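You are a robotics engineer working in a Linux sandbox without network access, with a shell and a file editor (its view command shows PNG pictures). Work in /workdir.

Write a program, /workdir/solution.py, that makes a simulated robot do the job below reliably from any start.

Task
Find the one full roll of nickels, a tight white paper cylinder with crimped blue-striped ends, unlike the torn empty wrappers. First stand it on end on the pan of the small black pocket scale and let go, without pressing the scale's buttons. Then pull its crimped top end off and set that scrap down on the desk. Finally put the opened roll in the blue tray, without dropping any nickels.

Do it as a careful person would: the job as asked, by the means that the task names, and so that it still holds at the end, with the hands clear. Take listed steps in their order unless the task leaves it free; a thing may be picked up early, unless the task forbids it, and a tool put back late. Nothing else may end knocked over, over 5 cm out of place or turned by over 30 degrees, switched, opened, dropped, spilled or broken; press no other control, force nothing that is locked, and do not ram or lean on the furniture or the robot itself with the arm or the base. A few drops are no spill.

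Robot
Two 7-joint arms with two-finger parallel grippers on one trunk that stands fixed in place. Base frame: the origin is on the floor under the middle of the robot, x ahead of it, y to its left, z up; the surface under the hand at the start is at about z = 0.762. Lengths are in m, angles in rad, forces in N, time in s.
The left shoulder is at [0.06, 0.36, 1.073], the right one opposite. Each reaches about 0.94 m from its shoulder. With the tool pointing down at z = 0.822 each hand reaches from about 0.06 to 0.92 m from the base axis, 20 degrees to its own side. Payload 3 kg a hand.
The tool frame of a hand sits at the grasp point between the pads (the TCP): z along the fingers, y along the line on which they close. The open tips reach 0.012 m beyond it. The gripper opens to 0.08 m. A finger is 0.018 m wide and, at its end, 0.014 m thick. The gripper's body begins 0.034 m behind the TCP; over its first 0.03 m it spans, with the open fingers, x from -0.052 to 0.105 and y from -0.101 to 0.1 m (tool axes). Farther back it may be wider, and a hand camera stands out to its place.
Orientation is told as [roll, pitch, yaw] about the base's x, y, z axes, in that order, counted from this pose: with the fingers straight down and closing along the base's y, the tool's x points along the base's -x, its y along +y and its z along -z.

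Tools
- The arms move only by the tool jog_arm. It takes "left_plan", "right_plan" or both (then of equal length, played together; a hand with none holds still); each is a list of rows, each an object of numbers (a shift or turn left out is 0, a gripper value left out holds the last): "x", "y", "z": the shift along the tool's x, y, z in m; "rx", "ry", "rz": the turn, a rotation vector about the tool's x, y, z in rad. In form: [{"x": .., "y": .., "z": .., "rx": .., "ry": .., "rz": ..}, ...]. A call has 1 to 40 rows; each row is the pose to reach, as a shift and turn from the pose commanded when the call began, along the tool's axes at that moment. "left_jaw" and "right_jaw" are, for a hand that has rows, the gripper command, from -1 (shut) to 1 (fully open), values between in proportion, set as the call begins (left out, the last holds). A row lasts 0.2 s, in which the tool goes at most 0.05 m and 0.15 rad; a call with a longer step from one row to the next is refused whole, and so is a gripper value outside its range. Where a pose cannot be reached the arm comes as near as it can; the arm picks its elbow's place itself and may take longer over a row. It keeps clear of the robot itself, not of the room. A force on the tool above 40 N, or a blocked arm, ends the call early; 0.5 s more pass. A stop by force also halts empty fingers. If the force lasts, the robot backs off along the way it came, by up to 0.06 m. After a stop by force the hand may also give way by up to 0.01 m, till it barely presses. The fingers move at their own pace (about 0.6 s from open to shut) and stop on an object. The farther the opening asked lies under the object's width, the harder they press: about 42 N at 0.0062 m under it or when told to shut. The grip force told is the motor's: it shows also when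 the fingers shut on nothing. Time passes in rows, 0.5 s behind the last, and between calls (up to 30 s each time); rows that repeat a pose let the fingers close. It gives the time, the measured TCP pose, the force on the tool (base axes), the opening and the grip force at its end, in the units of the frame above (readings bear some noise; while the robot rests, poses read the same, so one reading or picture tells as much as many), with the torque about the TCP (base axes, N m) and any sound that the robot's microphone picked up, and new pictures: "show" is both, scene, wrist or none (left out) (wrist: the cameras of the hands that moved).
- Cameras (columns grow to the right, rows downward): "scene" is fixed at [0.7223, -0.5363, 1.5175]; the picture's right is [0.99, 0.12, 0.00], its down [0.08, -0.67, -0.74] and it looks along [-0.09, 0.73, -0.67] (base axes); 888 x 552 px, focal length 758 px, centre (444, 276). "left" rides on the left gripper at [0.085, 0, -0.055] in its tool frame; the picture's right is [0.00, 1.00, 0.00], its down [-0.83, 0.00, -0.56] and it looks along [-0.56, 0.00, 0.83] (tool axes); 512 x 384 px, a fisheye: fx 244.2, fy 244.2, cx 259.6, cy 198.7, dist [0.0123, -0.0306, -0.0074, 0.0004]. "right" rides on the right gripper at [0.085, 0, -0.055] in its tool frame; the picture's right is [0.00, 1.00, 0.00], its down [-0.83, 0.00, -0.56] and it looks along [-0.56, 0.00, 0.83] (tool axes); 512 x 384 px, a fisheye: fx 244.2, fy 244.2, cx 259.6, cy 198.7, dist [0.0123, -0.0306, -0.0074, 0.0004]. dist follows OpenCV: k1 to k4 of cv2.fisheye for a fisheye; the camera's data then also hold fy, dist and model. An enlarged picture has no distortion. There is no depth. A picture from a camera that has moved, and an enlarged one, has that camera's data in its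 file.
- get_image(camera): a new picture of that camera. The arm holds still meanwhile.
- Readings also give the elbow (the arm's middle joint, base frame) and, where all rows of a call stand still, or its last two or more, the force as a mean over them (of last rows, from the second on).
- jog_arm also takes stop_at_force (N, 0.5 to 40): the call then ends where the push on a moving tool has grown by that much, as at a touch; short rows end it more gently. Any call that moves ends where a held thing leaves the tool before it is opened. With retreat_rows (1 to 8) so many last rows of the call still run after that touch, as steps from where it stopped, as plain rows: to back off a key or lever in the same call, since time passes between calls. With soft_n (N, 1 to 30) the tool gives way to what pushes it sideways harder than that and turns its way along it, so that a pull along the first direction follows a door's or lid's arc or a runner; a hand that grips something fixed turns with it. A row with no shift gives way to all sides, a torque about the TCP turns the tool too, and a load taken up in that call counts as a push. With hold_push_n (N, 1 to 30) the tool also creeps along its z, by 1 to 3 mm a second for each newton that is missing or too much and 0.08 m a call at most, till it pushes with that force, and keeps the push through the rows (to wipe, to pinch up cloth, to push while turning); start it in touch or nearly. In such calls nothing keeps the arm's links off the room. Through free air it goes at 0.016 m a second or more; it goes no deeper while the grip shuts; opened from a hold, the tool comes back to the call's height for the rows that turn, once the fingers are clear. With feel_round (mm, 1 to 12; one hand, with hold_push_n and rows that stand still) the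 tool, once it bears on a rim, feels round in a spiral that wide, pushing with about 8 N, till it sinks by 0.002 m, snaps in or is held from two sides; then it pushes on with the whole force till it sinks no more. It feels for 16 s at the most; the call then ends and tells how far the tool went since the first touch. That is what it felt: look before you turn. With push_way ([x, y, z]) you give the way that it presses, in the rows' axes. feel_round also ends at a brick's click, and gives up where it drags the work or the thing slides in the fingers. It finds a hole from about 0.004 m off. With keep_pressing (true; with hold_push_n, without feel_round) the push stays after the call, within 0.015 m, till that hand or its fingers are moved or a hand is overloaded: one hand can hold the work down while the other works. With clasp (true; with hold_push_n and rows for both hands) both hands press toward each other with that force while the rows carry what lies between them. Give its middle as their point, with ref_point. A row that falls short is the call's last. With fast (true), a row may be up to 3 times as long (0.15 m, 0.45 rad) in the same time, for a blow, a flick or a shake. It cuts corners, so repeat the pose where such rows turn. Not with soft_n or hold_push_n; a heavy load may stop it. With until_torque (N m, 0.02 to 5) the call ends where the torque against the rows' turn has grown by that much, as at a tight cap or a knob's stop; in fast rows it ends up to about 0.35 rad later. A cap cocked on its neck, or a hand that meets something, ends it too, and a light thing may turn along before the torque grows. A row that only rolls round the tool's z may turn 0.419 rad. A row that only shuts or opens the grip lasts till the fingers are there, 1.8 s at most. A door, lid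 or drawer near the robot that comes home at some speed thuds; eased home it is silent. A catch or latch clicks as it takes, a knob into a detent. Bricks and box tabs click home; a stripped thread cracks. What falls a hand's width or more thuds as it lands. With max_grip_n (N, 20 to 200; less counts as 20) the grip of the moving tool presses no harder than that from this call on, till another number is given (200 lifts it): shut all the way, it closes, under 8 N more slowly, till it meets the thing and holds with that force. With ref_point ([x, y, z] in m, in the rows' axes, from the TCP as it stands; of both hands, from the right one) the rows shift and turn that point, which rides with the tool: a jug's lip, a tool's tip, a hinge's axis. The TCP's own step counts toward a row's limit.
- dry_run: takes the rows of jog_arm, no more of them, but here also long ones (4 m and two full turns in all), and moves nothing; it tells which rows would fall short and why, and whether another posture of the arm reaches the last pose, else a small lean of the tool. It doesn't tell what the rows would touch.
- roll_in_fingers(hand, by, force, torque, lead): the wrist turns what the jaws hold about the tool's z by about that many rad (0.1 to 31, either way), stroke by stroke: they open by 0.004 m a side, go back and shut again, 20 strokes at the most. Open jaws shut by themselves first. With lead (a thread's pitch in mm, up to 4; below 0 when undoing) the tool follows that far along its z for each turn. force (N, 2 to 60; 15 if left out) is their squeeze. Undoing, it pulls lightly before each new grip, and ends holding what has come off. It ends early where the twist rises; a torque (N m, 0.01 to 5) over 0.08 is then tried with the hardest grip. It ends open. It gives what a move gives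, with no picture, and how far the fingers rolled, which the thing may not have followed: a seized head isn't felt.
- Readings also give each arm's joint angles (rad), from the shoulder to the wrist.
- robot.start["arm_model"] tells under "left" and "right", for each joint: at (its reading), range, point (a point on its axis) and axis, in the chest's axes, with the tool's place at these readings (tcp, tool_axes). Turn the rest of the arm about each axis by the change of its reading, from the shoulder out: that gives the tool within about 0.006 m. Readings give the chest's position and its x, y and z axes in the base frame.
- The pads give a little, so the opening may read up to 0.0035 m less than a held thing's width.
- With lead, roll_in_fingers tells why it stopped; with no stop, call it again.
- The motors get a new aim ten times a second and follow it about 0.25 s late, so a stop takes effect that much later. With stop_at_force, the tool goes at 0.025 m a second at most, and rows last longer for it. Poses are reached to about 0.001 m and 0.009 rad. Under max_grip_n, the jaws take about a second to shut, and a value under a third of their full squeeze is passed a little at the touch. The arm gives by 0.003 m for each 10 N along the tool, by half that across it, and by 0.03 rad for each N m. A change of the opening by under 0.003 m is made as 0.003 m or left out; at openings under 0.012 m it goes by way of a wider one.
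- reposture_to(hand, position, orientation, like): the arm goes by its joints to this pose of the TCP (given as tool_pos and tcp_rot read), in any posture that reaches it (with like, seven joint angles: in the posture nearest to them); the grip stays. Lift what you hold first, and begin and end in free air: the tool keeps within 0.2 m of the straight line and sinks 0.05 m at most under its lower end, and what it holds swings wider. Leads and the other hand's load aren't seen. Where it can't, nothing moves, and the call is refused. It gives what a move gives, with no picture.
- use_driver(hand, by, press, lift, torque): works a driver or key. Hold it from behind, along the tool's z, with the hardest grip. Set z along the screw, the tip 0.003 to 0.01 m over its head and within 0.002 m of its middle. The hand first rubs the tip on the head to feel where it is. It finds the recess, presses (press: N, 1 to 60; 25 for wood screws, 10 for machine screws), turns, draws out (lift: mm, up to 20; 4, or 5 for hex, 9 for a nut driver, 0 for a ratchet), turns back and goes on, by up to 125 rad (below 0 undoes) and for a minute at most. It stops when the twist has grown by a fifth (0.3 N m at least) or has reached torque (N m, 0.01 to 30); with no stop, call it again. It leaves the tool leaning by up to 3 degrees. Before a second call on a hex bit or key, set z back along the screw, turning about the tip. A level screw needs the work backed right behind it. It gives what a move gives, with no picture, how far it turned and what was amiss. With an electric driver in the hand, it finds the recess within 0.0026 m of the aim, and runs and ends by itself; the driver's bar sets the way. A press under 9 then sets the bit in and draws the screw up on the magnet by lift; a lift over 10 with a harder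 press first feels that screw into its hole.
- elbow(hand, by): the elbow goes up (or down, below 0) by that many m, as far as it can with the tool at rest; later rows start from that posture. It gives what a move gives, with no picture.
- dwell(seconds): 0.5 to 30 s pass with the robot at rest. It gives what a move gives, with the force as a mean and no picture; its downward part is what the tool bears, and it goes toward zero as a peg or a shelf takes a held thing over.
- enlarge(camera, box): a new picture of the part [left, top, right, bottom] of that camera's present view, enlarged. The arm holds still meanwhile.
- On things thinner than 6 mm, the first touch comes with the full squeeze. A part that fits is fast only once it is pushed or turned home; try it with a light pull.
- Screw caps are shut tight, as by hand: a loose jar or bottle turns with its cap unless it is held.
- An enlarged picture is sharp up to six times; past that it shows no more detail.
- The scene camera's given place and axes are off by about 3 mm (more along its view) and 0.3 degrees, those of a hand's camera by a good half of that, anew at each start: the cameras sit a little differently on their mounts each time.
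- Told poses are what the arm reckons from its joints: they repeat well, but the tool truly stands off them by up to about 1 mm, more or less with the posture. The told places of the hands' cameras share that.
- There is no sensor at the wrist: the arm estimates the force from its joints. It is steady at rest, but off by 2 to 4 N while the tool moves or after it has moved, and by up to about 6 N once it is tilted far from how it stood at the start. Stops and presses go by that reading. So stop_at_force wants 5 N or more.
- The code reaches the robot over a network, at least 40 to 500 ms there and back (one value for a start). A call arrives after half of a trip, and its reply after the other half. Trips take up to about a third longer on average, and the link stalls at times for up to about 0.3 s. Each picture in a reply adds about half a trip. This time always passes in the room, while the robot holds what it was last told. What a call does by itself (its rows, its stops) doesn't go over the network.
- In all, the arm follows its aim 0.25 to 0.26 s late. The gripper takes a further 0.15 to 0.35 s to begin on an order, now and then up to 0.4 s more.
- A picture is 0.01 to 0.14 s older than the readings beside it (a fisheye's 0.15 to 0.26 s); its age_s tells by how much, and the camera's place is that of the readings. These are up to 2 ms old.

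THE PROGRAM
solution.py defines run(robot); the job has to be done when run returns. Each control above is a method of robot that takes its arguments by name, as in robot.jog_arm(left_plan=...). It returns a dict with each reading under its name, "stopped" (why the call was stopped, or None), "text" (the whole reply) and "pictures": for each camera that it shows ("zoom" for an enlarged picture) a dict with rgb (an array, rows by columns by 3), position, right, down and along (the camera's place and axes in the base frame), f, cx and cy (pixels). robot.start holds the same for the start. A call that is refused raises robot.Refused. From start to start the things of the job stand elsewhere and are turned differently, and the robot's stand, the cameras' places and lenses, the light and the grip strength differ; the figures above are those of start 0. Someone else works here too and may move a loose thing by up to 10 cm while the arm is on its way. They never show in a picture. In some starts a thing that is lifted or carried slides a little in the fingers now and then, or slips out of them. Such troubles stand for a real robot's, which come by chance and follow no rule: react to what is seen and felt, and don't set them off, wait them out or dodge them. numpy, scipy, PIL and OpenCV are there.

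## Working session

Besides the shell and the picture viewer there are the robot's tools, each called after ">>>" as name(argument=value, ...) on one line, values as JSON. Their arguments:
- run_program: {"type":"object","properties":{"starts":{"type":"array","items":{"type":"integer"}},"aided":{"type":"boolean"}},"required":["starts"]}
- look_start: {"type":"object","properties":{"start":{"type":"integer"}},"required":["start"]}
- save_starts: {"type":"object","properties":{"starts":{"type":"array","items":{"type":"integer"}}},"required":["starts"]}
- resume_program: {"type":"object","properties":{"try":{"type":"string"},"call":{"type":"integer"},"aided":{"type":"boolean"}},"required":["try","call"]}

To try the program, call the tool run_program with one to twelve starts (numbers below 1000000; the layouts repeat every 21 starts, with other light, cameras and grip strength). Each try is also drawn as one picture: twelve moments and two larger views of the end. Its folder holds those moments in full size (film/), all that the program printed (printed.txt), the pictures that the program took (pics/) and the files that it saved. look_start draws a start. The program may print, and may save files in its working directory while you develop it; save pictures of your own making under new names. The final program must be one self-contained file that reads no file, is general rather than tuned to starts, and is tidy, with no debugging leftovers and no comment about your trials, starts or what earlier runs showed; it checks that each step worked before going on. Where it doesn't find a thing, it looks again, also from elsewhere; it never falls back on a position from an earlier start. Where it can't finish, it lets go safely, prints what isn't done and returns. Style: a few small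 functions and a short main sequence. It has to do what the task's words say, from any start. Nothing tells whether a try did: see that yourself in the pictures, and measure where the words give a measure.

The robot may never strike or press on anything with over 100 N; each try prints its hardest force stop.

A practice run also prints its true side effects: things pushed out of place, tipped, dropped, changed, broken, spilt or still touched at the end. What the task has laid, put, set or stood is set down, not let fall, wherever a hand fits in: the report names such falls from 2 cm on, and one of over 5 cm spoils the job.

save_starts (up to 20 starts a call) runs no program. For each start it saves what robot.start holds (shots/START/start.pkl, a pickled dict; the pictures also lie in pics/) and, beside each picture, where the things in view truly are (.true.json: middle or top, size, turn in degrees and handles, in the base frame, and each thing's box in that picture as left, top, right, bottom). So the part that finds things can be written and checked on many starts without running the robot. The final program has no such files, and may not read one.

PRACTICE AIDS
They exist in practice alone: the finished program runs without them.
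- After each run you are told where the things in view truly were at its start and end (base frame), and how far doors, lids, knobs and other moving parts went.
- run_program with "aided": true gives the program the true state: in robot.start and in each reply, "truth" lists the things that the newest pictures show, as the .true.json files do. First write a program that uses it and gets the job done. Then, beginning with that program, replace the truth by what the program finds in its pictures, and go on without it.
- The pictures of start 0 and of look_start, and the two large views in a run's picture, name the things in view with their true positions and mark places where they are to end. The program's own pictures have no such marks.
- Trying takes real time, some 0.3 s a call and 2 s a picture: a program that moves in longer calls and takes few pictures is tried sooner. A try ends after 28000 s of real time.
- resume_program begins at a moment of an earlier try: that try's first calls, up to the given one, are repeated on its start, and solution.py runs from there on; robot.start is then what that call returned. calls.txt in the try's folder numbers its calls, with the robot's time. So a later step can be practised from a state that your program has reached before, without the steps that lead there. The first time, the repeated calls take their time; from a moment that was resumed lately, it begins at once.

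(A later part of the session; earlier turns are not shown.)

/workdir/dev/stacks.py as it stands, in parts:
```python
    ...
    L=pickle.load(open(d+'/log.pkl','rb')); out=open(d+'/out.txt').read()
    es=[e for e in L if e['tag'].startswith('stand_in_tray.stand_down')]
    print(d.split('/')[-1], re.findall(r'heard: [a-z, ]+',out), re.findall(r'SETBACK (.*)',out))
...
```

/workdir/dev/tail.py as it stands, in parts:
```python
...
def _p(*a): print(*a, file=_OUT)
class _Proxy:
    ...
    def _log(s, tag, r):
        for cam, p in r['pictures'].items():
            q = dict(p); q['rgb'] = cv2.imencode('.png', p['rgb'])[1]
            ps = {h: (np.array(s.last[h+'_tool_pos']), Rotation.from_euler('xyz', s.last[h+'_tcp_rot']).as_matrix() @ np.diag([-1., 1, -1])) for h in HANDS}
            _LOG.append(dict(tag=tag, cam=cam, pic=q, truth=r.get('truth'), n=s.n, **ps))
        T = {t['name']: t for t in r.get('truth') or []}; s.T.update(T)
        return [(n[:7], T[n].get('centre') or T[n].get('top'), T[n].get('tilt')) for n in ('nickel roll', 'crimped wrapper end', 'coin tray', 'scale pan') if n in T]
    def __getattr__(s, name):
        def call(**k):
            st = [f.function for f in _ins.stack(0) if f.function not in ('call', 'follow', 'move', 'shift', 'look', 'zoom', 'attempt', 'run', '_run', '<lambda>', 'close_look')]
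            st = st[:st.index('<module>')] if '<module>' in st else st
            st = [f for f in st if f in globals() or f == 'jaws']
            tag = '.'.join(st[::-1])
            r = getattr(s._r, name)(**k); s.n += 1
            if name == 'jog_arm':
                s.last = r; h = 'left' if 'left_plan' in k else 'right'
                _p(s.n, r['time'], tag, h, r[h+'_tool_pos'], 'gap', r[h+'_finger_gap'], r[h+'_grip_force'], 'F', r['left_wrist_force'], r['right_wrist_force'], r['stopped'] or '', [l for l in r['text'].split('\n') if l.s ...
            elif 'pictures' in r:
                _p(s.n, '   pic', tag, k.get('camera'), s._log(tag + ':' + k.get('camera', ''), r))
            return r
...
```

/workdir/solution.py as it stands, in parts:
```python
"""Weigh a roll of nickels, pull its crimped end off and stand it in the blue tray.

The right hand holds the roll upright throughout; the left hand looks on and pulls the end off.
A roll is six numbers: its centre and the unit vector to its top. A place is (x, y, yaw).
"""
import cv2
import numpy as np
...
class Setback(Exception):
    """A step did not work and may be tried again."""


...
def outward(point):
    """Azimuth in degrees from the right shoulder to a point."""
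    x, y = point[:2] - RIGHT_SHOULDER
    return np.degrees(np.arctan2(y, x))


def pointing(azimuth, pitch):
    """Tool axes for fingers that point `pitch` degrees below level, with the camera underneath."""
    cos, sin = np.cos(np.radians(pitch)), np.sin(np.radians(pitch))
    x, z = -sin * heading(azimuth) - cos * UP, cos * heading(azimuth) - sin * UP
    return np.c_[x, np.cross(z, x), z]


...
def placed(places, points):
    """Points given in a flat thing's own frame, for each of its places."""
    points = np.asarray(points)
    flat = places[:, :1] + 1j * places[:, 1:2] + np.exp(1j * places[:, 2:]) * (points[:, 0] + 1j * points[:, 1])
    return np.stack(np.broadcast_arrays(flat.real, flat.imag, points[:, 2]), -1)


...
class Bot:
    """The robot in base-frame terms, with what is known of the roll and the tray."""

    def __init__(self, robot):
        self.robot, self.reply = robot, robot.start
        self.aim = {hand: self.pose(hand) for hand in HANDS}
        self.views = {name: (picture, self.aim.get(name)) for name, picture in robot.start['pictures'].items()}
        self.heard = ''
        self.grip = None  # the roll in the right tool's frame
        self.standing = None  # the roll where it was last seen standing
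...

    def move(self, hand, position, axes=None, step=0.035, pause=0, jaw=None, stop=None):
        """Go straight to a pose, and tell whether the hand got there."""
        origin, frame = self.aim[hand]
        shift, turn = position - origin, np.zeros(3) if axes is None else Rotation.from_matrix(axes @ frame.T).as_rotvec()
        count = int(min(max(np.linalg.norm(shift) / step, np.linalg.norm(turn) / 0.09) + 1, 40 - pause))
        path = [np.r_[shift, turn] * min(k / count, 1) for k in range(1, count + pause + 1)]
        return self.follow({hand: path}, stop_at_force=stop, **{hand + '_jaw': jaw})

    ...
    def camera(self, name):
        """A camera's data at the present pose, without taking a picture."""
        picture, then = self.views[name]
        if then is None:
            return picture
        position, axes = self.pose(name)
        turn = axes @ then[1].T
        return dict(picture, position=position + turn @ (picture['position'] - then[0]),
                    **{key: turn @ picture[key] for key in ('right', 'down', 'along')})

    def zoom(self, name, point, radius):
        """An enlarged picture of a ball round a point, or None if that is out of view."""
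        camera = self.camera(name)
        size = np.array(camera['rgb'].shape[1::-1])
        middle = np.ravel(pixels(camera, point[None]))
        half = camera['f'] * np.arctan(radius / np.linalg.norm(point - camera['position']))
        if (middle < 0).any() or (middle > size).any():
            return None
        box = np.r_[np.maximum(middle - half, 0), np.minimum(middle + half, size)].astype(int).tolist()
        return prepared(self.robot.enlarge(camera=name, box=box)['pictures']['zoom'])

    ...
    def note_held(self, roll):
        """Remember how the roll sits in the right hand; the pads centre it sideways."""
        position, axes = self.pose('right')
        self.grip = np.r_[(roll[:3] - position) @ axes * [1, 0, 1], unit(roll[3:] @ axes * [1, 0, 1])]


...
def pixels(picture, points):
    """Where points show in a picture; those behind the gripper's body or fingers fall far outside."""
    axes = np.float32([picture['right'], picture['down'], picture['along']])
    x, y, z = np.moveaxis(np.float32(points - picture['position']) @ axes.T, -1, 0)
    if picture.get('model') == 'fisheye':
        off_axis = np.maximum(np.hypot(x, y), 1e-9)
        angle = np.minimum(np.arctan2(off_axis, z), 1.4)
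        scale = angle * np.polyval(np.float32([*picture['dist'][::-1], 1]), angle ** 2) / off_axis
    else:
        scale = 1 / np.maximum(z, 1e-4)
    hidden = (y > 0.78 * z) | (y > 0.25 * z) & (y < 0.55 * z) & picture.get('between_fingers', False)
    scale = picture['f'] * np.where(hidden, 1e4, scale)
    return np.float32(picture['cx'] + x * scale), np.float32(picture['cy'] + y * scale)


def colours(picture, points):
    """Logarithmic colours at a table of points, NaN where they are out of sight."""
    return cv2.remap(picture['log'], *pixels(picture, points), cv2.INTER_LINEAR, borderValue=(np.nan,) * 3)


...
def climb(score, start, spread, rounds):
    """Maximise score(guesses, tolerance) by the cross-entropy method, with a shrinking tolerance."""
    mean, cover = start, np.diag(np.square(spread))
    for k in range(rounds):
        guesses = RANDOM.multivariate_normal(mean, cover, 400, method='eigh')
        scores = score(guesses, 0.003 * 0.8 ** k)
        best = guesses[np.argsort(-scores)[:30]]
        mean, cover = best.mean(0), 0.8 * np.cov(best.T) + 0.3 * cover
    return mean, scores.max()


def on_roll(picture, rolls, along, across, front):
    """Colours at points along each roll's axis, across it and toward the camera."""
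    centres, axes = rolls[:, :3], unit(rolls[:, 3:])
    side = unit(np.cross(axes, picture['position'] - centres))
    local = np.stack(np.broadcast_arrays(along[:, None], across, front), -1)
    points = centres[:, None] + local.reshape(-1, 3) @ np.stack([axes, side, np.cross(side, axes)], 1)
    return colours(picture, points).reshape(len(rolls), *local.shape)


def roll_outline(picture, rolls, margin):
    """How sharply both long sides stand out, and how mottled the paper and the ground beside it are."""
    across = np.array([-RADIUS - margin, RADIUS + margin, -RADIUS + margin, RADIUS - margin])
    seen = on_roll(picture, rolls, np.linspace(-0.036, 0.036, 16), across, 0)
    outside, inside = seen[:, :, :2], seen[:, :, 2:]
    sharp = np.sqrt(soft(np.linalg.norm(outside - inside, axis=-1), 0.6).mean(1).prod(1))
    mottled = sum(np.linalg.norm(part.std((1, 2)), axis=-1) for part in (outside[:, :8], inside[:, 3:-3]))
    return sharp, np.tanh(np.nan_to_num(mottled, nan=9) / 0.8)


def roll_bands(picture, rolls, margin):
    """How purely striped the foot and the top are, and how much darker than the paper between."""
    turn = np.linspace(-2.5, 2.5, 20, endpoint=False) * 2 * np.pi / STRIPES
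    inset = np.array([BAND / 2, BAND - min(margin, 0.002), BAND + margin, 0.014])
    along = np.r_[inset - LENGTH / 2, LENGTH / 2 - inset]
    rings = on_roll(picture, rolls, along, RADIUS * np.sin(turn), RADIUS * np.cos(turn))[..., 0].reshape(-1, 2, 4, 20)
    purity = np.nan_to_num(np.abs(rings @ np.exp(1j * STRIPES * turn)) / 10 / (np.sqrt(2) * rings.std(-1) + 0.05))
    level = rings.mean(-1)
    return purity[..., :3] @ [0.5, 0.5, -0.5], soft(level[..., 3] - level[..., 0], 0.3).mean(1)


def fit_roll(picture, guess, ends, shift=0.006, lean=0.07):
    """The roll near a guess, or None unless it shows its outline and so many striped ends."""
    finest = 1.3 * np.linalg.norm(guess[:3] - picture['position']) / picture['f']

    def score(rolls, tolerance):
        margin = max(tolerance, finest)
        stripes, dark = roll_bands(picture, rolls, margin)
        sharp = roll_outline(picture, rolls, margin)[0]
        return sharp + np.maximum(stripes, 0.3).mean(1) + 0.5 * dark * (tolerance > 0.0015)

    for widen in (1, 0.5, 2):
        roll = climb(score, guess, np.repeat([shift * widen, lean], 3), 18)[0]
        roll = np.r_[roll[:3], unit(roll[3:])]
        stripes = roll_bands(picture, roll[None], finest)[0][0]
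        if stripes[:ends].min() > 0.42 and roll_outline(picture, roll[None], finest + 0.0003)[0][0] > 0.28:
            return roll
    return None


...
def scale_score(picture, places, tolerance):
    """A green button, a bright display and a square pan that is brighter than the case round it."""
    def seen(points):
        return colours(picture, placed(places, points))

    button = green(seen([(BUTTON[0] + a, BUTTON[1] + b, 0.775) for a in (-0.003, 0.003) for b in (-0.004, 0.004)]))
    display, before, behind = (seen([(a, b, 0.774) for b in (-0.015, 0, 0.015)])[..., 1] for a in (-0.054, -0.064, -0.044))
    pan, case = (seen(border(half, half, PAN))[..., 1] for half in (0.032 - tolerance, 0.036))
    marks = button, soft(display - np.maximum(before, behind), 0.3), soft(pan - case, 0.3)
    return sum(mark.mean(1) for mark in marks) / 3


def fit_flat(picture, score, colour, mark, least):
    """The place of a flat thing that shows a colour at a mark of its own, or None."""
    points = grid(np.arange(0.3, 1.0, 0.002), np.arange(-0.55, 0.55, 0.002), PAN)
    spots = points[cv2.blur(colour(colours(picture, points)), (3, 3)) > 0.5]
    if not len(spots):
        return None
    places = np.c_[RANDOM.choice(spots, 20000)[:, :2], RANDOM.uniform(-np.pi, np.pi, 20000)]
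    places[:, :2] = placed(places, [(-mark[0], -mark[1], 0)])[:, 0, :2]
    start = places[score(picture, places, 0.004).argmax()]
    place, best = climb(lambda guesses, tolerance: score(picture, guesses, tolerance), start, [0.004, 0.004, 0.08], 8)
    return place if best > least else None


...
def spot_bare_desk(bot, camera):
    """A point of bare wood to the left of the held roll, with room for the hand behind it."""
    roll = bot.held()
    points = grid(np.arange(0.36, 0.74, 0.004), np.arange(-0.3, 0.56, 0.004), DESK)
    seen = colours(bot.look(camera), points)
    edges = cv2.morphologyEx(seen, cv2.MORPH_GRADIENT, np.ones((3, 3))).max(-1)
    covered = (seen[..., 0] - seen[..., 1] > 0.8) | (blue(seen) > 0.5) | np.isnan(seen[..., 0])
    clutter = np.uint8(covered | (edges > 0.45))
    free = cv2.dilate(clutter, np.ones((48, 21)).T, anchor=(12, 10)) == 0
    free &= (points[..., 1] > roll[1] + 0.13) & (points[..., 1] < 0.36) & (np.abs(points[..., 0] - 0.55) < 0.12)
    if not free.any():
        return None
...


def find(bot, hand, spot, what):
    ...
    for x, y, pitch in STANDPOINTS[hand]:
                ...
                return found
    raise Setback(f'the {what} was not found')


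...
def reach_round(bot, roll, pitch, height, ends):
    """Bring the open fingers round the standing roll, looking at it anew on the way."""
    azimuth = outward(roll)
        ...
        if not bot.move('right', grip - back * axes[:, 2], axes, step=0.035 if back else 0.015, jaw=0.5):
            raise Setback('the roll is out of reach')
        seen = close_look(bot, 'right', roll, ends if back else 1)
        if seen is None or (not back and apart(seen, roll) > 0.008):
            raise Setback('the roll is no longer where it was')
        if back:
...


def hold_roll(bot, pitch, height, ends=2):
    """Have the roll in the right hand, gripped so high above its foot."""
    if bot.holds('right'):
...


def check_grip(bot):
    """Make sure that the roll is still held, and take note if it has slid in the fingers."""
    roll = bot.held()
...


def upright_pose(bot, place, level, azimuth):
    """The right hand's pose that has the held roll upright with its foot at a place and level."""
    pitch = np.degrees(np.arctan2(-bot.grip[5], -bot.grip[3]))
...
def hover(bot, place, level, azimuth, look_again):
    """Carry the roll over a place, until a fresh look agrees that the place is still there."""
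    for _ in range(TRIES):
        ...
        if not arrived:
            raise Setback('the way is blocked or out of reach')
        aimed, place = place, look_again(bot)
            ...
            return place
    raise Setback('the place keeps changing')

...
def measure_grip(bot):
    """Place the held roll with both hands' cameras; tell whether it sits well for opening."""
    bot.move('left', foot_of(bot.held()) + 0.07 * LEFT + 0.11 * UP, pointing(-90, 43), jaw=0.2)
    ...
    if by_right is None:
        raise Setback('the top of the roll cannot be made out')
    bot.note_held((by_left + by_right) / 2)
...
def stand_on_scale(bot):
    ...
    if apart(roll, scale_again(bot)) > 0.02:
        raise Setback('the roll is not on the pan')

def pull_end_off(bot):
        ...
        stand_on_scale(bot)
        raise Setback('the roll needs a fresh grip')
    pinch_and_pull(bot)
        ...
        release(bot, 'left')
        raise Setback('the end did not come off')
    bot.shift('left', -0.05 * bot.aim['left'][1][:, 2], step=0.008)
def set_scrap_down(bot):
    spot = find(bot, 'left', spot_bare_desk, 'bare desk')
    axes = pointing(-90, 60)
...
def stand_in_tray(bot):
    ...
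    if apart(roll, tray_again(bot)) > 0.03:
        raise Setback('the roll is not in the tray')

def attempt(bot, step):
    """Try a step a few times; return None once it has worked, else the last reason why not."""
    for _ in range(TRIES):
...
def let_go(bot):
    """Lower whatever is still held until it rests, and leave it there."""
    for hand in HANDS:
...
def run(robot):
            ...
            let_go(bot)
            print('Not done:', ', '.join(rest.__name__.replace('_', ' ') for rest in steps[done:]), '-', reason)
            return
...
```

```bash
cd /workdir && cp dev/main.py dev/main_v2.py && cat > dev/main.py <<'E'
"""Weigh a roll of nickels, pull its crimped end off and stand it in the blue tray.

The right hand holds the roll upright throughout; the left hand looks on and pulls the end off.
Things are found by fitting their shapes to the pictures. A roll is six numbers: its centre and
the unit vector to its top. The place of the pan or the tray is (x, y, yaw).
"""
import cv2
import numpy as np
from scipy.spatial.transform import Rotation

HANDS = ('left', 'right')
LEFT, UP = np.array([0.0, 1.0, 0.0]), np.array([0.0, 0.0, 1.0])
RIGHT_SHOULDER = np.array([0.06, -0.36])
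HANDY = np.array([0.5, 0.2, 0.762])  # where the left hand works with ease
DESK, TRAY_FLOOR, TRAY_RIM, PAN = 0.762, 0.767, 0.790, 0.780  # heights
RADIUS, LENGTH, BAND, STRIPES = 0.0114, 0.0794, 0.005, 18  # the roll and its striped ends
BUTTON = (-0.072, 0.028)  # the scale's green button, from the middle of its pan
STANDPOINTS = {'left': ((0.50, 0.30, 72), (0.46, 0.16, 88), (0.58, 0.16, 72), (0.44, 0.34, 88)),  # x, y, pitch
               'right': ((0.50, -0.18, 72), (0.46, -0.10, 88), (0.62, -0.10, 72), (0.60, -0.32, 72))}
TRIES = 5
RANDOM = np.random.default_rng(0)


class Setback(Exception):
    """A step did not work and may be tried again."""


# ---------------------------------------------------------------- geometry

def unit(v):
    return v / np.maximum(np.linalg.norm(v, axis=-1, keepdims=True), 1e-9)


def apart(a, b):
    return np.linalg.norm(a[:2] - b[:2])


def heading(azimuth):
    return np.array([np.cos(np.radians(azimuth)), np.sin(np.radians(azimuth)), 0.0])


def outward(point):
    """Azimuth in degrees from the right shoulder to a point."""
    x, y = point[:2] - RIGHT_SHOULDER
    return np.degrees(np.arctan2(y, x))


def pointing(azimuth, pitch):
    """Tool axes for fingers that point `pitch` degrees below level, with the camera underneath."""
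    cos, sin = np.cos(np.radians(pitch)), np.sin(np.radians(pitch))
    x, z = -sin * heading(azimuth) - cos * UP, cos * heading(azimuth) - sin * UP
    return np.c_[x, np.cross(z, x), z]


def foot_of(roll):
    return roll[:3] - roll[3:] * LENGTH / 2


def lean_of(roll):
    return np.degrees(np.arccos(np.clip(roll[5], -1, 1)))


def grid(xs, ys, z):
    return np.stack(np.broadcast_arrays(xs[:, None], ys, z), -1)


def placed(places, points):
    """Points given in a flat thing's own frame, for each of its places."""
    points = np.asarray(points)
    flat = places[:, :1] + 1j * places[:, 1:2] + np.exp(1j * places[:, 2:]) * (points[:, 0] + 1j * points[:, 1])
    return np.stack(np.broadcast_arrays(flat.real, flat.imag, points[:, 2]), -1)


def border(half_x, half_y, z):
    return [(half_x * a, half_y * b, z)
            for s in np.linspace(-0.8, 0.8, 6) for a, b in ((s, -1), (s, 1), (-1, s), (1, s))]


# ---------------------------------------------------------------- the robot

class Bot:
    """The robot in base-frame terms, with what is known of the roll and the tray."""

    def __init__(self, robot):
        self.robot, self.reply = robot, robot.start
        self.aim = {hand: self.pose(hand) for hand in HANDS}
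        self.views = {name: (picture, self.aim.get(name)) for name, picture in robot.start['pictures'].items()}
        self.heard = ''
        self.tray = None
        self.standing = None  # the roll where it last stood
        self.grip = None  # the roll in the right tool's frame
        self.ends = 2  # the striped ends that the roll has
        self.pinch_height = 0.005  # of the left grasp point above the roll's top

    def pose(self, hand):
        axes = Rotation.from_euler('xyz', self.reply[hand + '_tcp_rot']).as_matrix() @ np.diag([-1.0, 1.0, -1.0])
        return np.array(self.reply[hand + '_tool_pos']), axes

    def holds(self, hand):
        return self.reply[hand + '_grip_force'] > 8 and 0.012 < self.reply[hand + '_finger_gap'] < 0.028

    def follow(self, paths, **options):
        """Take hands through rows of base-frame shifts and turns; tell whether they got to the end."""
        for hand, path in paths.items():
            origin, axes = self.aim[hand]
            rows = (path.reshape(-1, 3) @ axes).reshape(-1, 6).tolist()
            options[hand + '_plan'] = [dict(zip(('x', 'y', 'z', 'rx', 'ry', 'rz'), row)) for row in rows]
        self.reply = self.robot.jog_arm(**{key: value for key, value in options.items() if value is not None})
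        self.heard += ''.join(line for line in self.reply['text'].splitlines() if line.startswith('heard'))
        for hand, path in paths.items():
            origin, axes = self.aim[hand]
            self.aim[hand] = origin + path[-1, :3], Rotation.from_rotvec(path[-1, 3:]).as_matrix() @ axes
        short = max(np.linalg.norm(self.pose(hand)[0] - self.aim[hand][0]) for hand in paths)
        if self.reply['stopped'] or short > 0.008:
            self.aim = {hand: self.pose(hand) for hand in HANDS}
            return False
        return True

    def move(self, hand, position, axes=None, step=0.035, pause=0, jaw=None, stop=None):
        """Go straight to a pose, and tell whether the hand got there."""
        shift = position - self.aim[hand][0]
        turn = np.zeros(3) if axes is None else Rotation.from_matrix(axes @ self.aim[hand][1].T).as_rotvec()
        count = int(min(max(np.linalg.norm(shift) / step, np.linalg.norm(turn) / 0.09) + 1, 40 - pause))
        path = np.outer(np.minimum(np.arange(1, count + pause + 1) / count, 1), np.r_[shift, turn])
        return self.follow({hand: path}, stop_at_force=stop, **{hand + '_jaw': jaw})

    def shift(self, hand, by, **options):
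        return self.move(hand, self.aim[hand][0] + by, **options)

    def jaws(self, hand, opening):
        self.shift(hand, 0, jaw=opening, pause=5)

    def look(self, camera):
        return prepared(self.robot.get_image(camera=camera)['pictures'][camera])

    def camera(self, name):
        """A camera's data at the present pose, without taking a picture."""
        picture, then = self.views[name]
        if then is None:
            return picture
        position, axes = self.pose(name)
        turn = axes @ then[1].T
        return dict(picture, position=position + turn @ (picture['position'] - then[0]),
                    **{key: turn @ picture[key] for key in ('right', 'down', 'along')})

    def zoom(self, name, point, radius):
        """An enlarged picture of a ball round a point, or None if that is out of view."""
        camera = self.camera(name)
        size = np.array(camera['rgb'].shape[1::-1])
        middle = np.ravel(pixels(camera, point[None]))
        half = camera['f'] * np.arctan(radius / np.linalg.norm(point - camera['position']))
        if (middle < 0).any() or (middle > size).any():
            return None
        box = np.r_[np.maximum(middle - half, 0), np.minimum(middle + half, size)].astype(int).tolist()
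        return prepared(self.robot.enlarge(camera=name, box=box)['pictures']['zoom'])

    def held(self):
        position, axes = self.pose('right')
        return np.r_[position + axes @ self.grip[:3], axes @ self.grip[3:]]

    def note_held(self, roll):
        """Remember how the roll sits in the right hand; the pads centre it sideways."""
        position, axes = self.pose('right')
        self.grip = np.r_[(roll[:3] - position) @ axes * [1, 0, 1], unit(roll[3:] @ axes * [1, 0, 1])]


# ---------------------------------------------------------------- seeing

def prepared(picture):
    return dict(picture, log=np.log(cv2.GaussianBlur(np.float32(picture['rgb']), (0, 0), 0.7) + 10))


def pixels(picture, points):
    """Where points show in a picture; those behind the gripper's body or fingers fall far outside."""
    axes = np.float32([picture['right'], picture['down'], picture['along']])
    x, y, z = np.moveaxis(np.float32(points - picture['position']) @ axes.T, -1, 0)
    if picture.get('model') == 'fisheye':
        off_axis = np.maximum(np.hypot(x, y), 1e-9)
        angle = np.minimum(np.arctan2(off_axis, z), 1.4)
        scale = angle * np.polyval(np.float32([*picture['dist'][::-1], 1]), angle ** 2) / off_axis
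    else:
        scale = 1 / np.maximum(z, 1e-4)
    hidden = (y > 0.78 * z) | (y > 0.25 * z) & (y < 0.55 * z) & picture.get('between_fingers', False)
    scale = picture['f'] * np.where(hidden, 1e4, scale)
    return np.float32(picture['cx'] + x * scale), np.float32(picture['cy'] + y * scale)


def colours(picture, points):
    """Logarithmic colours at a table of points, NaN where they are out of sight."""
    return cv2.remap(picture['log'], *pixels(picture, points), cv2.INTER_LINEAR, borderValue=(np.nan,) * 3)


def soft(contrast, scale):
    return np.nan_to_num(np.tanh(contrast / scale))


def blue(seen):
    return np.clip(np.nan_to_num(seen[..., 2] - seen[..., 0] - 0.1) / 0.25, 0, 1)


def green(seen):
    return np.clip(np.nan_to_num(seen[..., 1] - np.maximum(seen[..., 0], seen[..., 2])) / 0.12, 0, 1)


def climb(score, start, spread, rounds):
    """Maximise score(guesses, tolerance) by the cross-entropy method, with a shrinking tolerance."""
    mean, cover = start, np.diag(np.square(spread))
    for k in range(rounds):
        guesses = RANDOM.multivariate_normal(mean, cover, 400, method='eigh')
        scores = score(guesses, 0.003 * 0.8 ** k)
        best = guesses[np.argsort(-scores)[:30]]
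        mean, cover = best.mean(0), 0.8 * np.cov(best.T) + 0.3 * cover
    return mean, scores.max()


def on_roll(picture, rolls, along, across, front):
    """Colours at points along each roll's axis, across it and toward the camera."""
    centres, axes = rolls[:, :3], unit(rolls[:, 3:])
    side = unit(np.cross(axes, picture['position'] - centres))
    local = np.stack(np.broadcast_arrays(along[:, None], across, front), -1)
    points = centres[:, None] + local.reshape(-1, 3) @ np.stack([axes, side, np.cross(side, axes)], 1)
    return colours(picture, points).reshape(len(rolls), *local.shape)


def roll_outline(picture, rolls, margin):
    """How sharply both long sides stand out, and how mottled the paper and the ground beside it are."""
    across = np.array([-RADIUS - margin, RADIUS + margin, -RADIUS + margin, RADIUS - margin])
    seen = on_roll(picture, rolls, np.linspace(-0.036, 0.036, 16), across, 0)
    outside, inside = seen[:, :, :2], seen[:, :, 2:]
    sharp = np.sqrt(soft(np.linalg.norm(outside - inside, axis=-1), 0.6).mean(1).prod(1))
    mottled = sum(np.linalg.norm(part.std((1, 2)), axis=-1) for part in (outside[:, :8], inside[:, 3:-3]))
    return sharp, np.tanh(np.nan_to_num(mottled, nan=9) / 0.8)


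def roll_bands(picture, rolls, margin):
    """How purely striped the foot and the top are, and how much darker than the paper between."""
    turn = np.linspace(-2.5, 2.5, 20, endpoint=False) * 2 * np.pi / STRIPES
    inset = np.array([BAND / 2, BAND - min(margin, 0.002), BAND + margin, 0.014])
    along = np.r_[inset - LENGTH / 2, LENGTH / 2 - inset]
    rings = on_roll(picture, rolls, along, RADIUS * np.sin(turn), RADIUS * np.cos(turn))[..., 0].reshape(-1, 2, 4, 20)
    purity = np.nan_to_num(np.abs(rings @ np.exp(1j * STRIPES * turn)) / 10 / (np.sqrt(2) * rings.std(-1) + 0.05))
    level = rings.mean(-1)
    return purity[..., :3] @ [0.5, 0.5, -0.5], soft(level[..., 3] - level[..., 0], 0.3).mean(1)


def fit_roll(picture, guess, ends, lean):
    """The roll near a guess, or None unless it shows its outline and so many striped ends."""
    finest = 1.3 * np.linalg.norm(guess[:3] - picture['position']) / picture['f']

    def score(rolls, tolerance):
        margin = max(tolerance, finest)
        stripes, dark = roll_bands(picture, rolls, margin)
        sharp = roll_outline(picture, rolls, margin)[0]
        return sharp + np.maximum(stripes, 0.3).mean(1) + 0.5 * dark * (tolerance > 0.0015)

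    for shift in (0.006, 0.003, 0.012):
        roll = climb(score, guess, np.repeat([shift, lean], 3), 18)[0]
        roll = np.r_[roll[:3], unit(roll[3:])]
        stripes = roll_bands(picture, roll[None], finest)[0][0]
        if stripes[:ends].min() > 0.42 and roll_outline(picture, roll[None], finest + 0.0003)[0][0] > 0.28:
            return roll
    return None


def close_look(bot, camera, guess, ends, between_fingers=False, lean=0.07):
    picture = bot.zoom(camera, guess[:3], 0.06)
    return picture and fit_roll(dict(picture, between_fingers=between_fingers), guess, ends, lean)


def spot_roll(bot, camera):
    """The roll where it last stood, or else a plain standing cylinder that proves to have its stripes."""
    roll = None if bot.standing is None else close_look(bot, camera, bot.standing, bot.ends)
    if roll is not None:
        return roll
    picture = bot.look(camera)
    centres = grid(np.arange(0.35, 1.0, 0.003), np.arange(-0.55, 0.55, 0.003), DESK + LENGTH / 2).reshape(-1, 3)
    rolls = np.c_[centres, np.tile(UP, (len(centres), 1))]
    scores = np.concatenate([np.subtract(*roll_outline(picture, part, 0.004)) for part in np.array_split(rolls, 20)])
    for _ in range(4):
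        guess = rolls[scores.argmax()]
        roll = close_look(bot, camera, guess, bot.ends)
        if roll is not None:
            return roll
        scores[np.linalg.norm(centres - guess[:3], axis=1) < 0.025] = -np.inf
    return None


def tray_score(picture, places, tolerance):
    """A blue rectangle of the tray's size."""
    inside, outside, floor = (blue(colours(picture, placed(places, border(0.063 + grow, 0.048 + grow, TRAY_RIM))))
                              for grow in (-0.003 - tolerance, 0.003 + tolerance, -0.025))
    return 0.8 * (inside * (1 - outside)).mean(1) + 0.2 * floor.mean(1)


def scale_score(picture, places, tolerance):
    """A green button, a bright display and a square pan that is brighter than the case round it."""
    def seen(points):
        return colours(picture, placed(places, points))

    button = green(seen([(BUTTON[0] + a, BUTTON[1] + b, 0.775) for a in (-0.003, 0.003) for b in (-0.004, 0.004)]))
    display, before, behind = (seen([(a, b, 0.774) for b in (-0.015, 0, 0.015)])[..., 1]
                               for a in (-0.054, -0.064, -0.044))
    pan, case = (seen(border(half, half, PAN))[..., 1] for half in (0.032 - tolerance, 0.036))
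    marks = button, soft(display - np.maximum(before, behind), 0.3), soft(pan - case, 0.3)
    return sum(mark.mean(1) for mark in marks) / 3


def fit_flat(picture, score, colour, mark, least):
    """The place of a flat thing that shows a colour at a mark of its own, or None."""
    points = grid(np.arange(0.3, 1.0, 0.002), np.arange(-0.55, 0.55, 0.002), PAN)
    spots = points[cv2.blur(colour(colours(picture, points)), (3, 3)) > 0.5]
    if not len(spots):
        return None
    places = np.c_[RANDOM.choice(spots, 20000)[:, :2], RANDOM.uniform(-np.pi, np.pi, 20000)]
    places[:, :2] = placed(places, [(-mark[0], -mark[1], 0)])[:, 0, :2]
    start = places[score(picture, places, 0.004).argmax()]
    place, best = climb(lambda guesses, tolerance: score(picture, guesses, tolerance), start, [0.004, 0.004, 0.08], 8)
    return place if best > least else None


def spot_tray(bot, camera):
    return fit_flat(bot.look(camera), tray_score, blue, (0, 0), 0.6)


def spot_scale(bot, camera):
    return fit_flat(bot.look(camera), scale_score, green, BUTTON, 0.7)


def cluttered(picture, points):
    """Which of a table of points on the desk show anything but bare wood."""
    seen = colours(picture, points)
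    edges = cv2.morphologyEx(seen, cv2.MORPH_GRADIENT, np.ones((3, 3))).max(-1)
    return (edges > 0.45) | (seen[..., 0] - seen[..., 1] > 0.8) | (blue(seen) > 0.5) | np.isnan(seen[..., 0])


def spot_bare_desk(bot, camera):
    """A point of bare wood to the left of the held roll, with room for the hand behind it."""
    points = grid(np.arange(0.36, 0.74, 0.004), np.arange(-0.3, 0.56, 0.004), DESK)
    free = cv2.dilate(np.uint8(cluttered(bot.look(camera), points)), np.ones((21, 48)), anchor=(12, 10)) == 0
    distance = np.linalg.norm(points - HANDY, axis=-1)
    free &= (points[..., 1] > bot.held()[1] + 0.13) & (distance < 0.2)
    return points[free][distance[free].argmin()] if free.any() else None


def cameras(bot, hand, first):
    """Cameras to look with: the first ones as they stand, then a hand's from one standpoint after another."""
    yield from first
    for x, y, pitch in STANDPOINTS[hand]:
        bot.move(hand, np.array([x, y, 1.04]), pointing(0, pitch))
        yield from (hand, 'scene')


def find(bot, what, spot, hand, first=()):
    for camera in cameras(bot, hand, first):
        found = spot(bot, camera)
        if found is not None:
            return found
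    raise Setback(f'the {what} was not found')


def find_roll(bot):
    bot.standing = find(bot, 'standing roll', spot_roll, 'right', () if bot.standing is None else HANDS[::-1])
    return bot.standing


def scale_again(bot):
    return find(bot, 'scale', spot_scale, 'left', ['right'])


def tray_again(bot):
    if bot.holds('right'):
        bot.move('left', foot_of(bot.held()) + 0.14 * LEFT + 0.17 * UP, pointing(-90, 60))
    bot.tray = find(bot, 'tray', spot_tray, 'left', ['left'])
    return bot.tray


# ---------------------------------------------------------------- handling

def release(bot, hand):
    """Open the fingers, draw them back along their length and lift the hand clear."""
    bot.jaws(hand, 0.4)
    bot.shift(hand, -0.06 * bot.aim[hand][1][:, 2], step=0.012)
    bot.shift(hand, 0.06 * UP, step=0.02)


def touch_down(bot, hand, position, axes):
    """Lower the load gently until it meets the ground near the given pose, and let go of it there."""
    bot.move(hand, position + 0.007 * UP, axes, step=0.008)
    for _ in range(3):
        bot.move(hand, position - 0.010 * UP, axes, step=0.001, stop=5)
        if bot.reply['stopped'] and bot.pose(hand)[0][2] < position[2] + 0.005 and bot.holds(hand):
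            return
    bot.shift(hand, 0.05 * UP, step=0.012)
    raise Setback(f'the {hand} hand felt no ground where it should')


def reach_round(bot, roll, pitch, height):
    """Bring the open fingers round the standing roll, looking at it anew on the way."""
    azimuth = outward(roll)
    axes = pointing(azimuth, pitch)
    for back in (0.13, 0.06, 0):
        grip = foot_of(roll) + height * roll[3:] - 0.006 * heading(azimuth)
        if not bot.move('right', grip - back * axes[:, 2], axes, step=0.035 if back else 0.015, jaw=0.5):
            raise Setback('the roll is out of reach')
        seen = close_look(bot, 'right', roll, bot.ends if back else 1)
        if seen is None or (not back and apart(seen, roll) > 0.008):
            raise Setback('the roll is no longer where it was')
        if back:
            roll = seen if lean_of(seen) > 2.5 else np.r_[seen[:3], UP]
    return roll


def hold_roll(bot, pitch=40, height=0.050):
    """Have the roll in the right hand, gripped so high above its foot."""
    if bot.holds('right'):
        return
    roll = reach_round(bot, find_roll(bot), pitch, height)
    bot.jaws('right', -1)
    bot.note_held(roll)
    bot.shift('right', 0.035 * UP, step=0.012)
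    check_grip(bot)


def check_grip(bot):
    """Make sure that the roll is still held, and take note if it has slid in the fingers."""
    roll = bot.held()
    seen = close_look(bot, 'right', roll, 1, between_fingers=True, lean=0.1) if bot.holds('right') else None
    if seen is None:
        raise Setback('the roll is not seen in the fingers')
    turned = np.linalg.norm(seen[3:] - roll[3:]) > 0.12
    if turned or abs(foot_of(seen)[2] - foot_of(roll)[2]) > 0.002:
        axis = seen[3:] if turned else roll[3:]
        bot.note_held(np.r_[foot_of(seen) + axis * LENGTH / 2, axis])


def upright_pose(bot, place, level, azimuth):
    """The right hand's pose that has the held roll upright with its foot at a place and level."""
    pitch = np.degrees(np.arctan2(-bot.grip[5], -bot.grip[3]))
    axes = pointing(azimuth, np.clip(pitch, 38, 65))
    return np.r_[place[:2], level] - axes @ foot_of(bot.grip), axes


def hover(bot, place, level, azimuth, look_again):
    """Carry the roll over a place, until a fresh look agrees that the place is still there."""
    for _ in range(TRIES):
        arrived = bot.move('right', *upright_pose(bot, place, level, azimuth), step=0.018)
        check_grip(bot)
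        if not arrived:
            raise Setback('the way is blocked or out of reach')
        aimed, place = place, look_again(bot)
        if apart(place, aimed) < 0.015:
            return place
    raise Setback('the place keeps changing')


def stand_down(bot, place, level, azimuth):
    touch_down(bot, 'right', *upright_pose(bot, place, level, azimuth))
    bot.standing = bot.held()
    release(bot, 'right')


def measure_grip(bot):
    """Place the held roll with both hands' cameras; tell whether it sits well for opening."""
    bot.move('left', foot_of(bot.held()) + 0.07 * LEFT + 0.11 * UP, pointing(-90, 43), jaw=0.2)
    by_left = close_look(bot, 'left', bot.held(), 2)
    by_right = None if by_left is None else close_look(bot, 'right', by_left, 1, between_fingers=True, lean=0)
    if by_right is None:
        raise Setback('the top of the roll cannot be made out')
    bot.note_held((by_left + by_right) / 2)
    roll = bot.held()
    return lean_of(roll) < 5 and 0.043 < bot.pose('right')[0][2] - foot_of(roll)[2] < 0.056


def pinch_and_pull(bot):
    """Pinch the roll's top with the left finger tips and pull it clear; tell whether it came off.

    Both hands sink as the end comes free, so that the bared coins settle softly on the roll.
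    """
    roll = bot.held()
    pinch = roll[:3] + (LENGTH / 2 + bot.pinch_height) * roll[3:] + 0.0035 * LEFT
    if bot.move('left', pinch + 0.03 * LEFT, step=0.015) and bot.move('left', pinch, step=0.005, stop=8):
        bot.jaws('left', -1)
    if bot.holds('left') and bot.shift('left', 0.011 * roll[3:], step=0.001, stop=18):
        down = np.r_[-UP, 0, 0, 0]
        bot.follow({'left': np.outer([0.049, 0.088, 0.136], down), 'right': np.outer([0.049, 0.098, 0.147], down)})
    return 'pop' in bot.heard and bot.holds('left')


# ---------------------------------------------------------------- the job

def stand_on_scale(bot):
    pan = find(bot, 'scale', spot_scale, 'left')
    if bot.tray is None:
        bot.tray = find(bot, 'tray', spot_tray, 'right')
    hold_roll(bot, pitch=50, height=0.053)
    azimuth = outward(pan)
    pan = hover(bot, pan, PAN + 0.03, azimuth, scale_again)
    stand_down(bot, pan, PAN - 0.002, azimuth)
    if apart(find_roll(bot), scale_again(bot)) > 0.025:
        raise Setback('the roll is not on the pan')


def pull_end_off(bot):
    hold_roll(bot)
    hover(bot, bot.tray, TRAY_RIM + 0.19, 90, tray_again)
    if not measure_grip(bot):
        stand_on_scale(bot)
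        raise Setback('the roll needs a fresh grip')
    if not pinch_and_pull(bot):
        bot.pinch_height += 0.003 if bot.reply['stopped'] or bot.holds('left') else -0.003
        release(bot, 'left')
        raise Setback('the end did not come off')
    bot.ends = 1
    bot.shift('left', -0.05 * bot.aim['left'][1][:, 2], step=0.008)


def set_scrap_down(bot):
    if not bot.holds('left'):
        raise Setback('the scrap is neither in the fingers nor seen on the desk')
    spot = find(bot, 'bare desk', spot_bare_desk, 'left')
    axes = pointing(-90, 60)
    bot.move('left', spot + 0.12 * UP, axes)
    bot.move('left', spot + 0.04 * UP, axes, step=0.02)
    touch_down(bot, 'left', spot + 0.019 * UP, axes)
    release(bot, 'left')
    near = np.arange(-0.024, 0.025, 0.004)
    if cluttered(bot.look('left'), spot + grid(near, near, 0)).mean() < 0.1:
        raise Setback('the scrap is not seen on the desk')


def stand_in_tray(bot):
    if bot.holds('right'):
        stand_down(bot, hover(bot, bot.tray, TRAY_RIM + 0.012, 90, tray_again), TRAY_FLOOR, 90)
    if apart(find_roll(bot), tray_again(bot)) > 0.04:
        hold_roll(bot)
        raise Setback('the roll is not in the tray')


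def attempt(bot, step):
    """Try a step a few times; return None once it has worked, else the last reason why not."""
    for _ in range(TRIES):
        try:
            return step(bot)
        except (Setback, bot.robot.Refused) as setback:
            reason = str(setback)
        for hand in HANDS:
            if not bot.holds(hand) and bot.aim[hand][0][2] < 0.9:
                release(bot, hand)
    return reason


def let_go(bot):
    """Lower whatever is still held until it rests, and leave it there."""
    for hand in HANDS:
        if bot.holds(hand):
            bot.move(hand, np.r_[bot.aim[hand][0][:2], DESK], step=0.005, stop=9)
            release(bot, hand)


def run(robot):
    bot = Bot(robot)
    steps = [stand_on_scale, pull_end_off, set_scrap_down, stand_in_tray]
    for done, step in enumerate(steps):
        reason = attempt(bot, step)
        if reason:
            let_go(bot)
            print('Not done:', ', '.join(rest.__name__.replace('_', ' ') for rest in steps[done:]), '-', reason)
            return
    print('All steps taken, but something was heard to fall.' if 'thud' in bot.heard else 'Done.')
E
cat >> dev/tail.py <<'E'
_cl = cluttered
def cluttered(picture, points):
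    r = _cl(picture, points)
    if r.size < 400: _p('      scrap', r.mean(), 'beside', _cl(picture, points + [0.05, 0, 0]).mean(), _cl(picture, points - [0.05, 0, 0]).mean())
    return r
E
sed -i "s/e\['tag'\].startswith('stand_in_tray.stand_down')/e['tag'].startswith(('stand_in_tray.stand_down','stand_in_tray.find_roll'))/" dev/stacks.py
cat dev/main.py dev/tail.py > solution.py; python3 -m pyflakes dev/main.py 2>&1 | head; awk 'length>120' dev/main.py; wc -l dev/main.py
python3 - <<'E'
# how far off is the far-view roll fit without the slide along the sight line?
import glob,re,numpy as np
for d in sorted(glob.glob('/workdir/runs/02[56]*')):
    t=open(d+'/out.txt').read()
    v=[np.array(m.split(),float) for m in re.findall(r'fit_roll \[([^\]]*)\]',t)[:3]]
    print(np.round(1000*(v[0]-v[2])[:3]),end=' ')
E
```

```text
python3.13: No module named pyflakes
569 dev/main.py
[ 3.  3. -2.] [-1.  0. -0.] [-1.  1.  1.] [2. 1. 0.] [ 3. -1. -5.] [ 0.  1. -2.] [ 2. -1. -1.] [ 0. -0. -1.] [2. 1. 0.] [-1. -2.  0.] [ 4. -2. -4.] [ 1.  1. -1.] [-3. -3. -2.] [ 2. -1. -3.] [-0. -0. -1.] [ 5.  1. -1.] 
```

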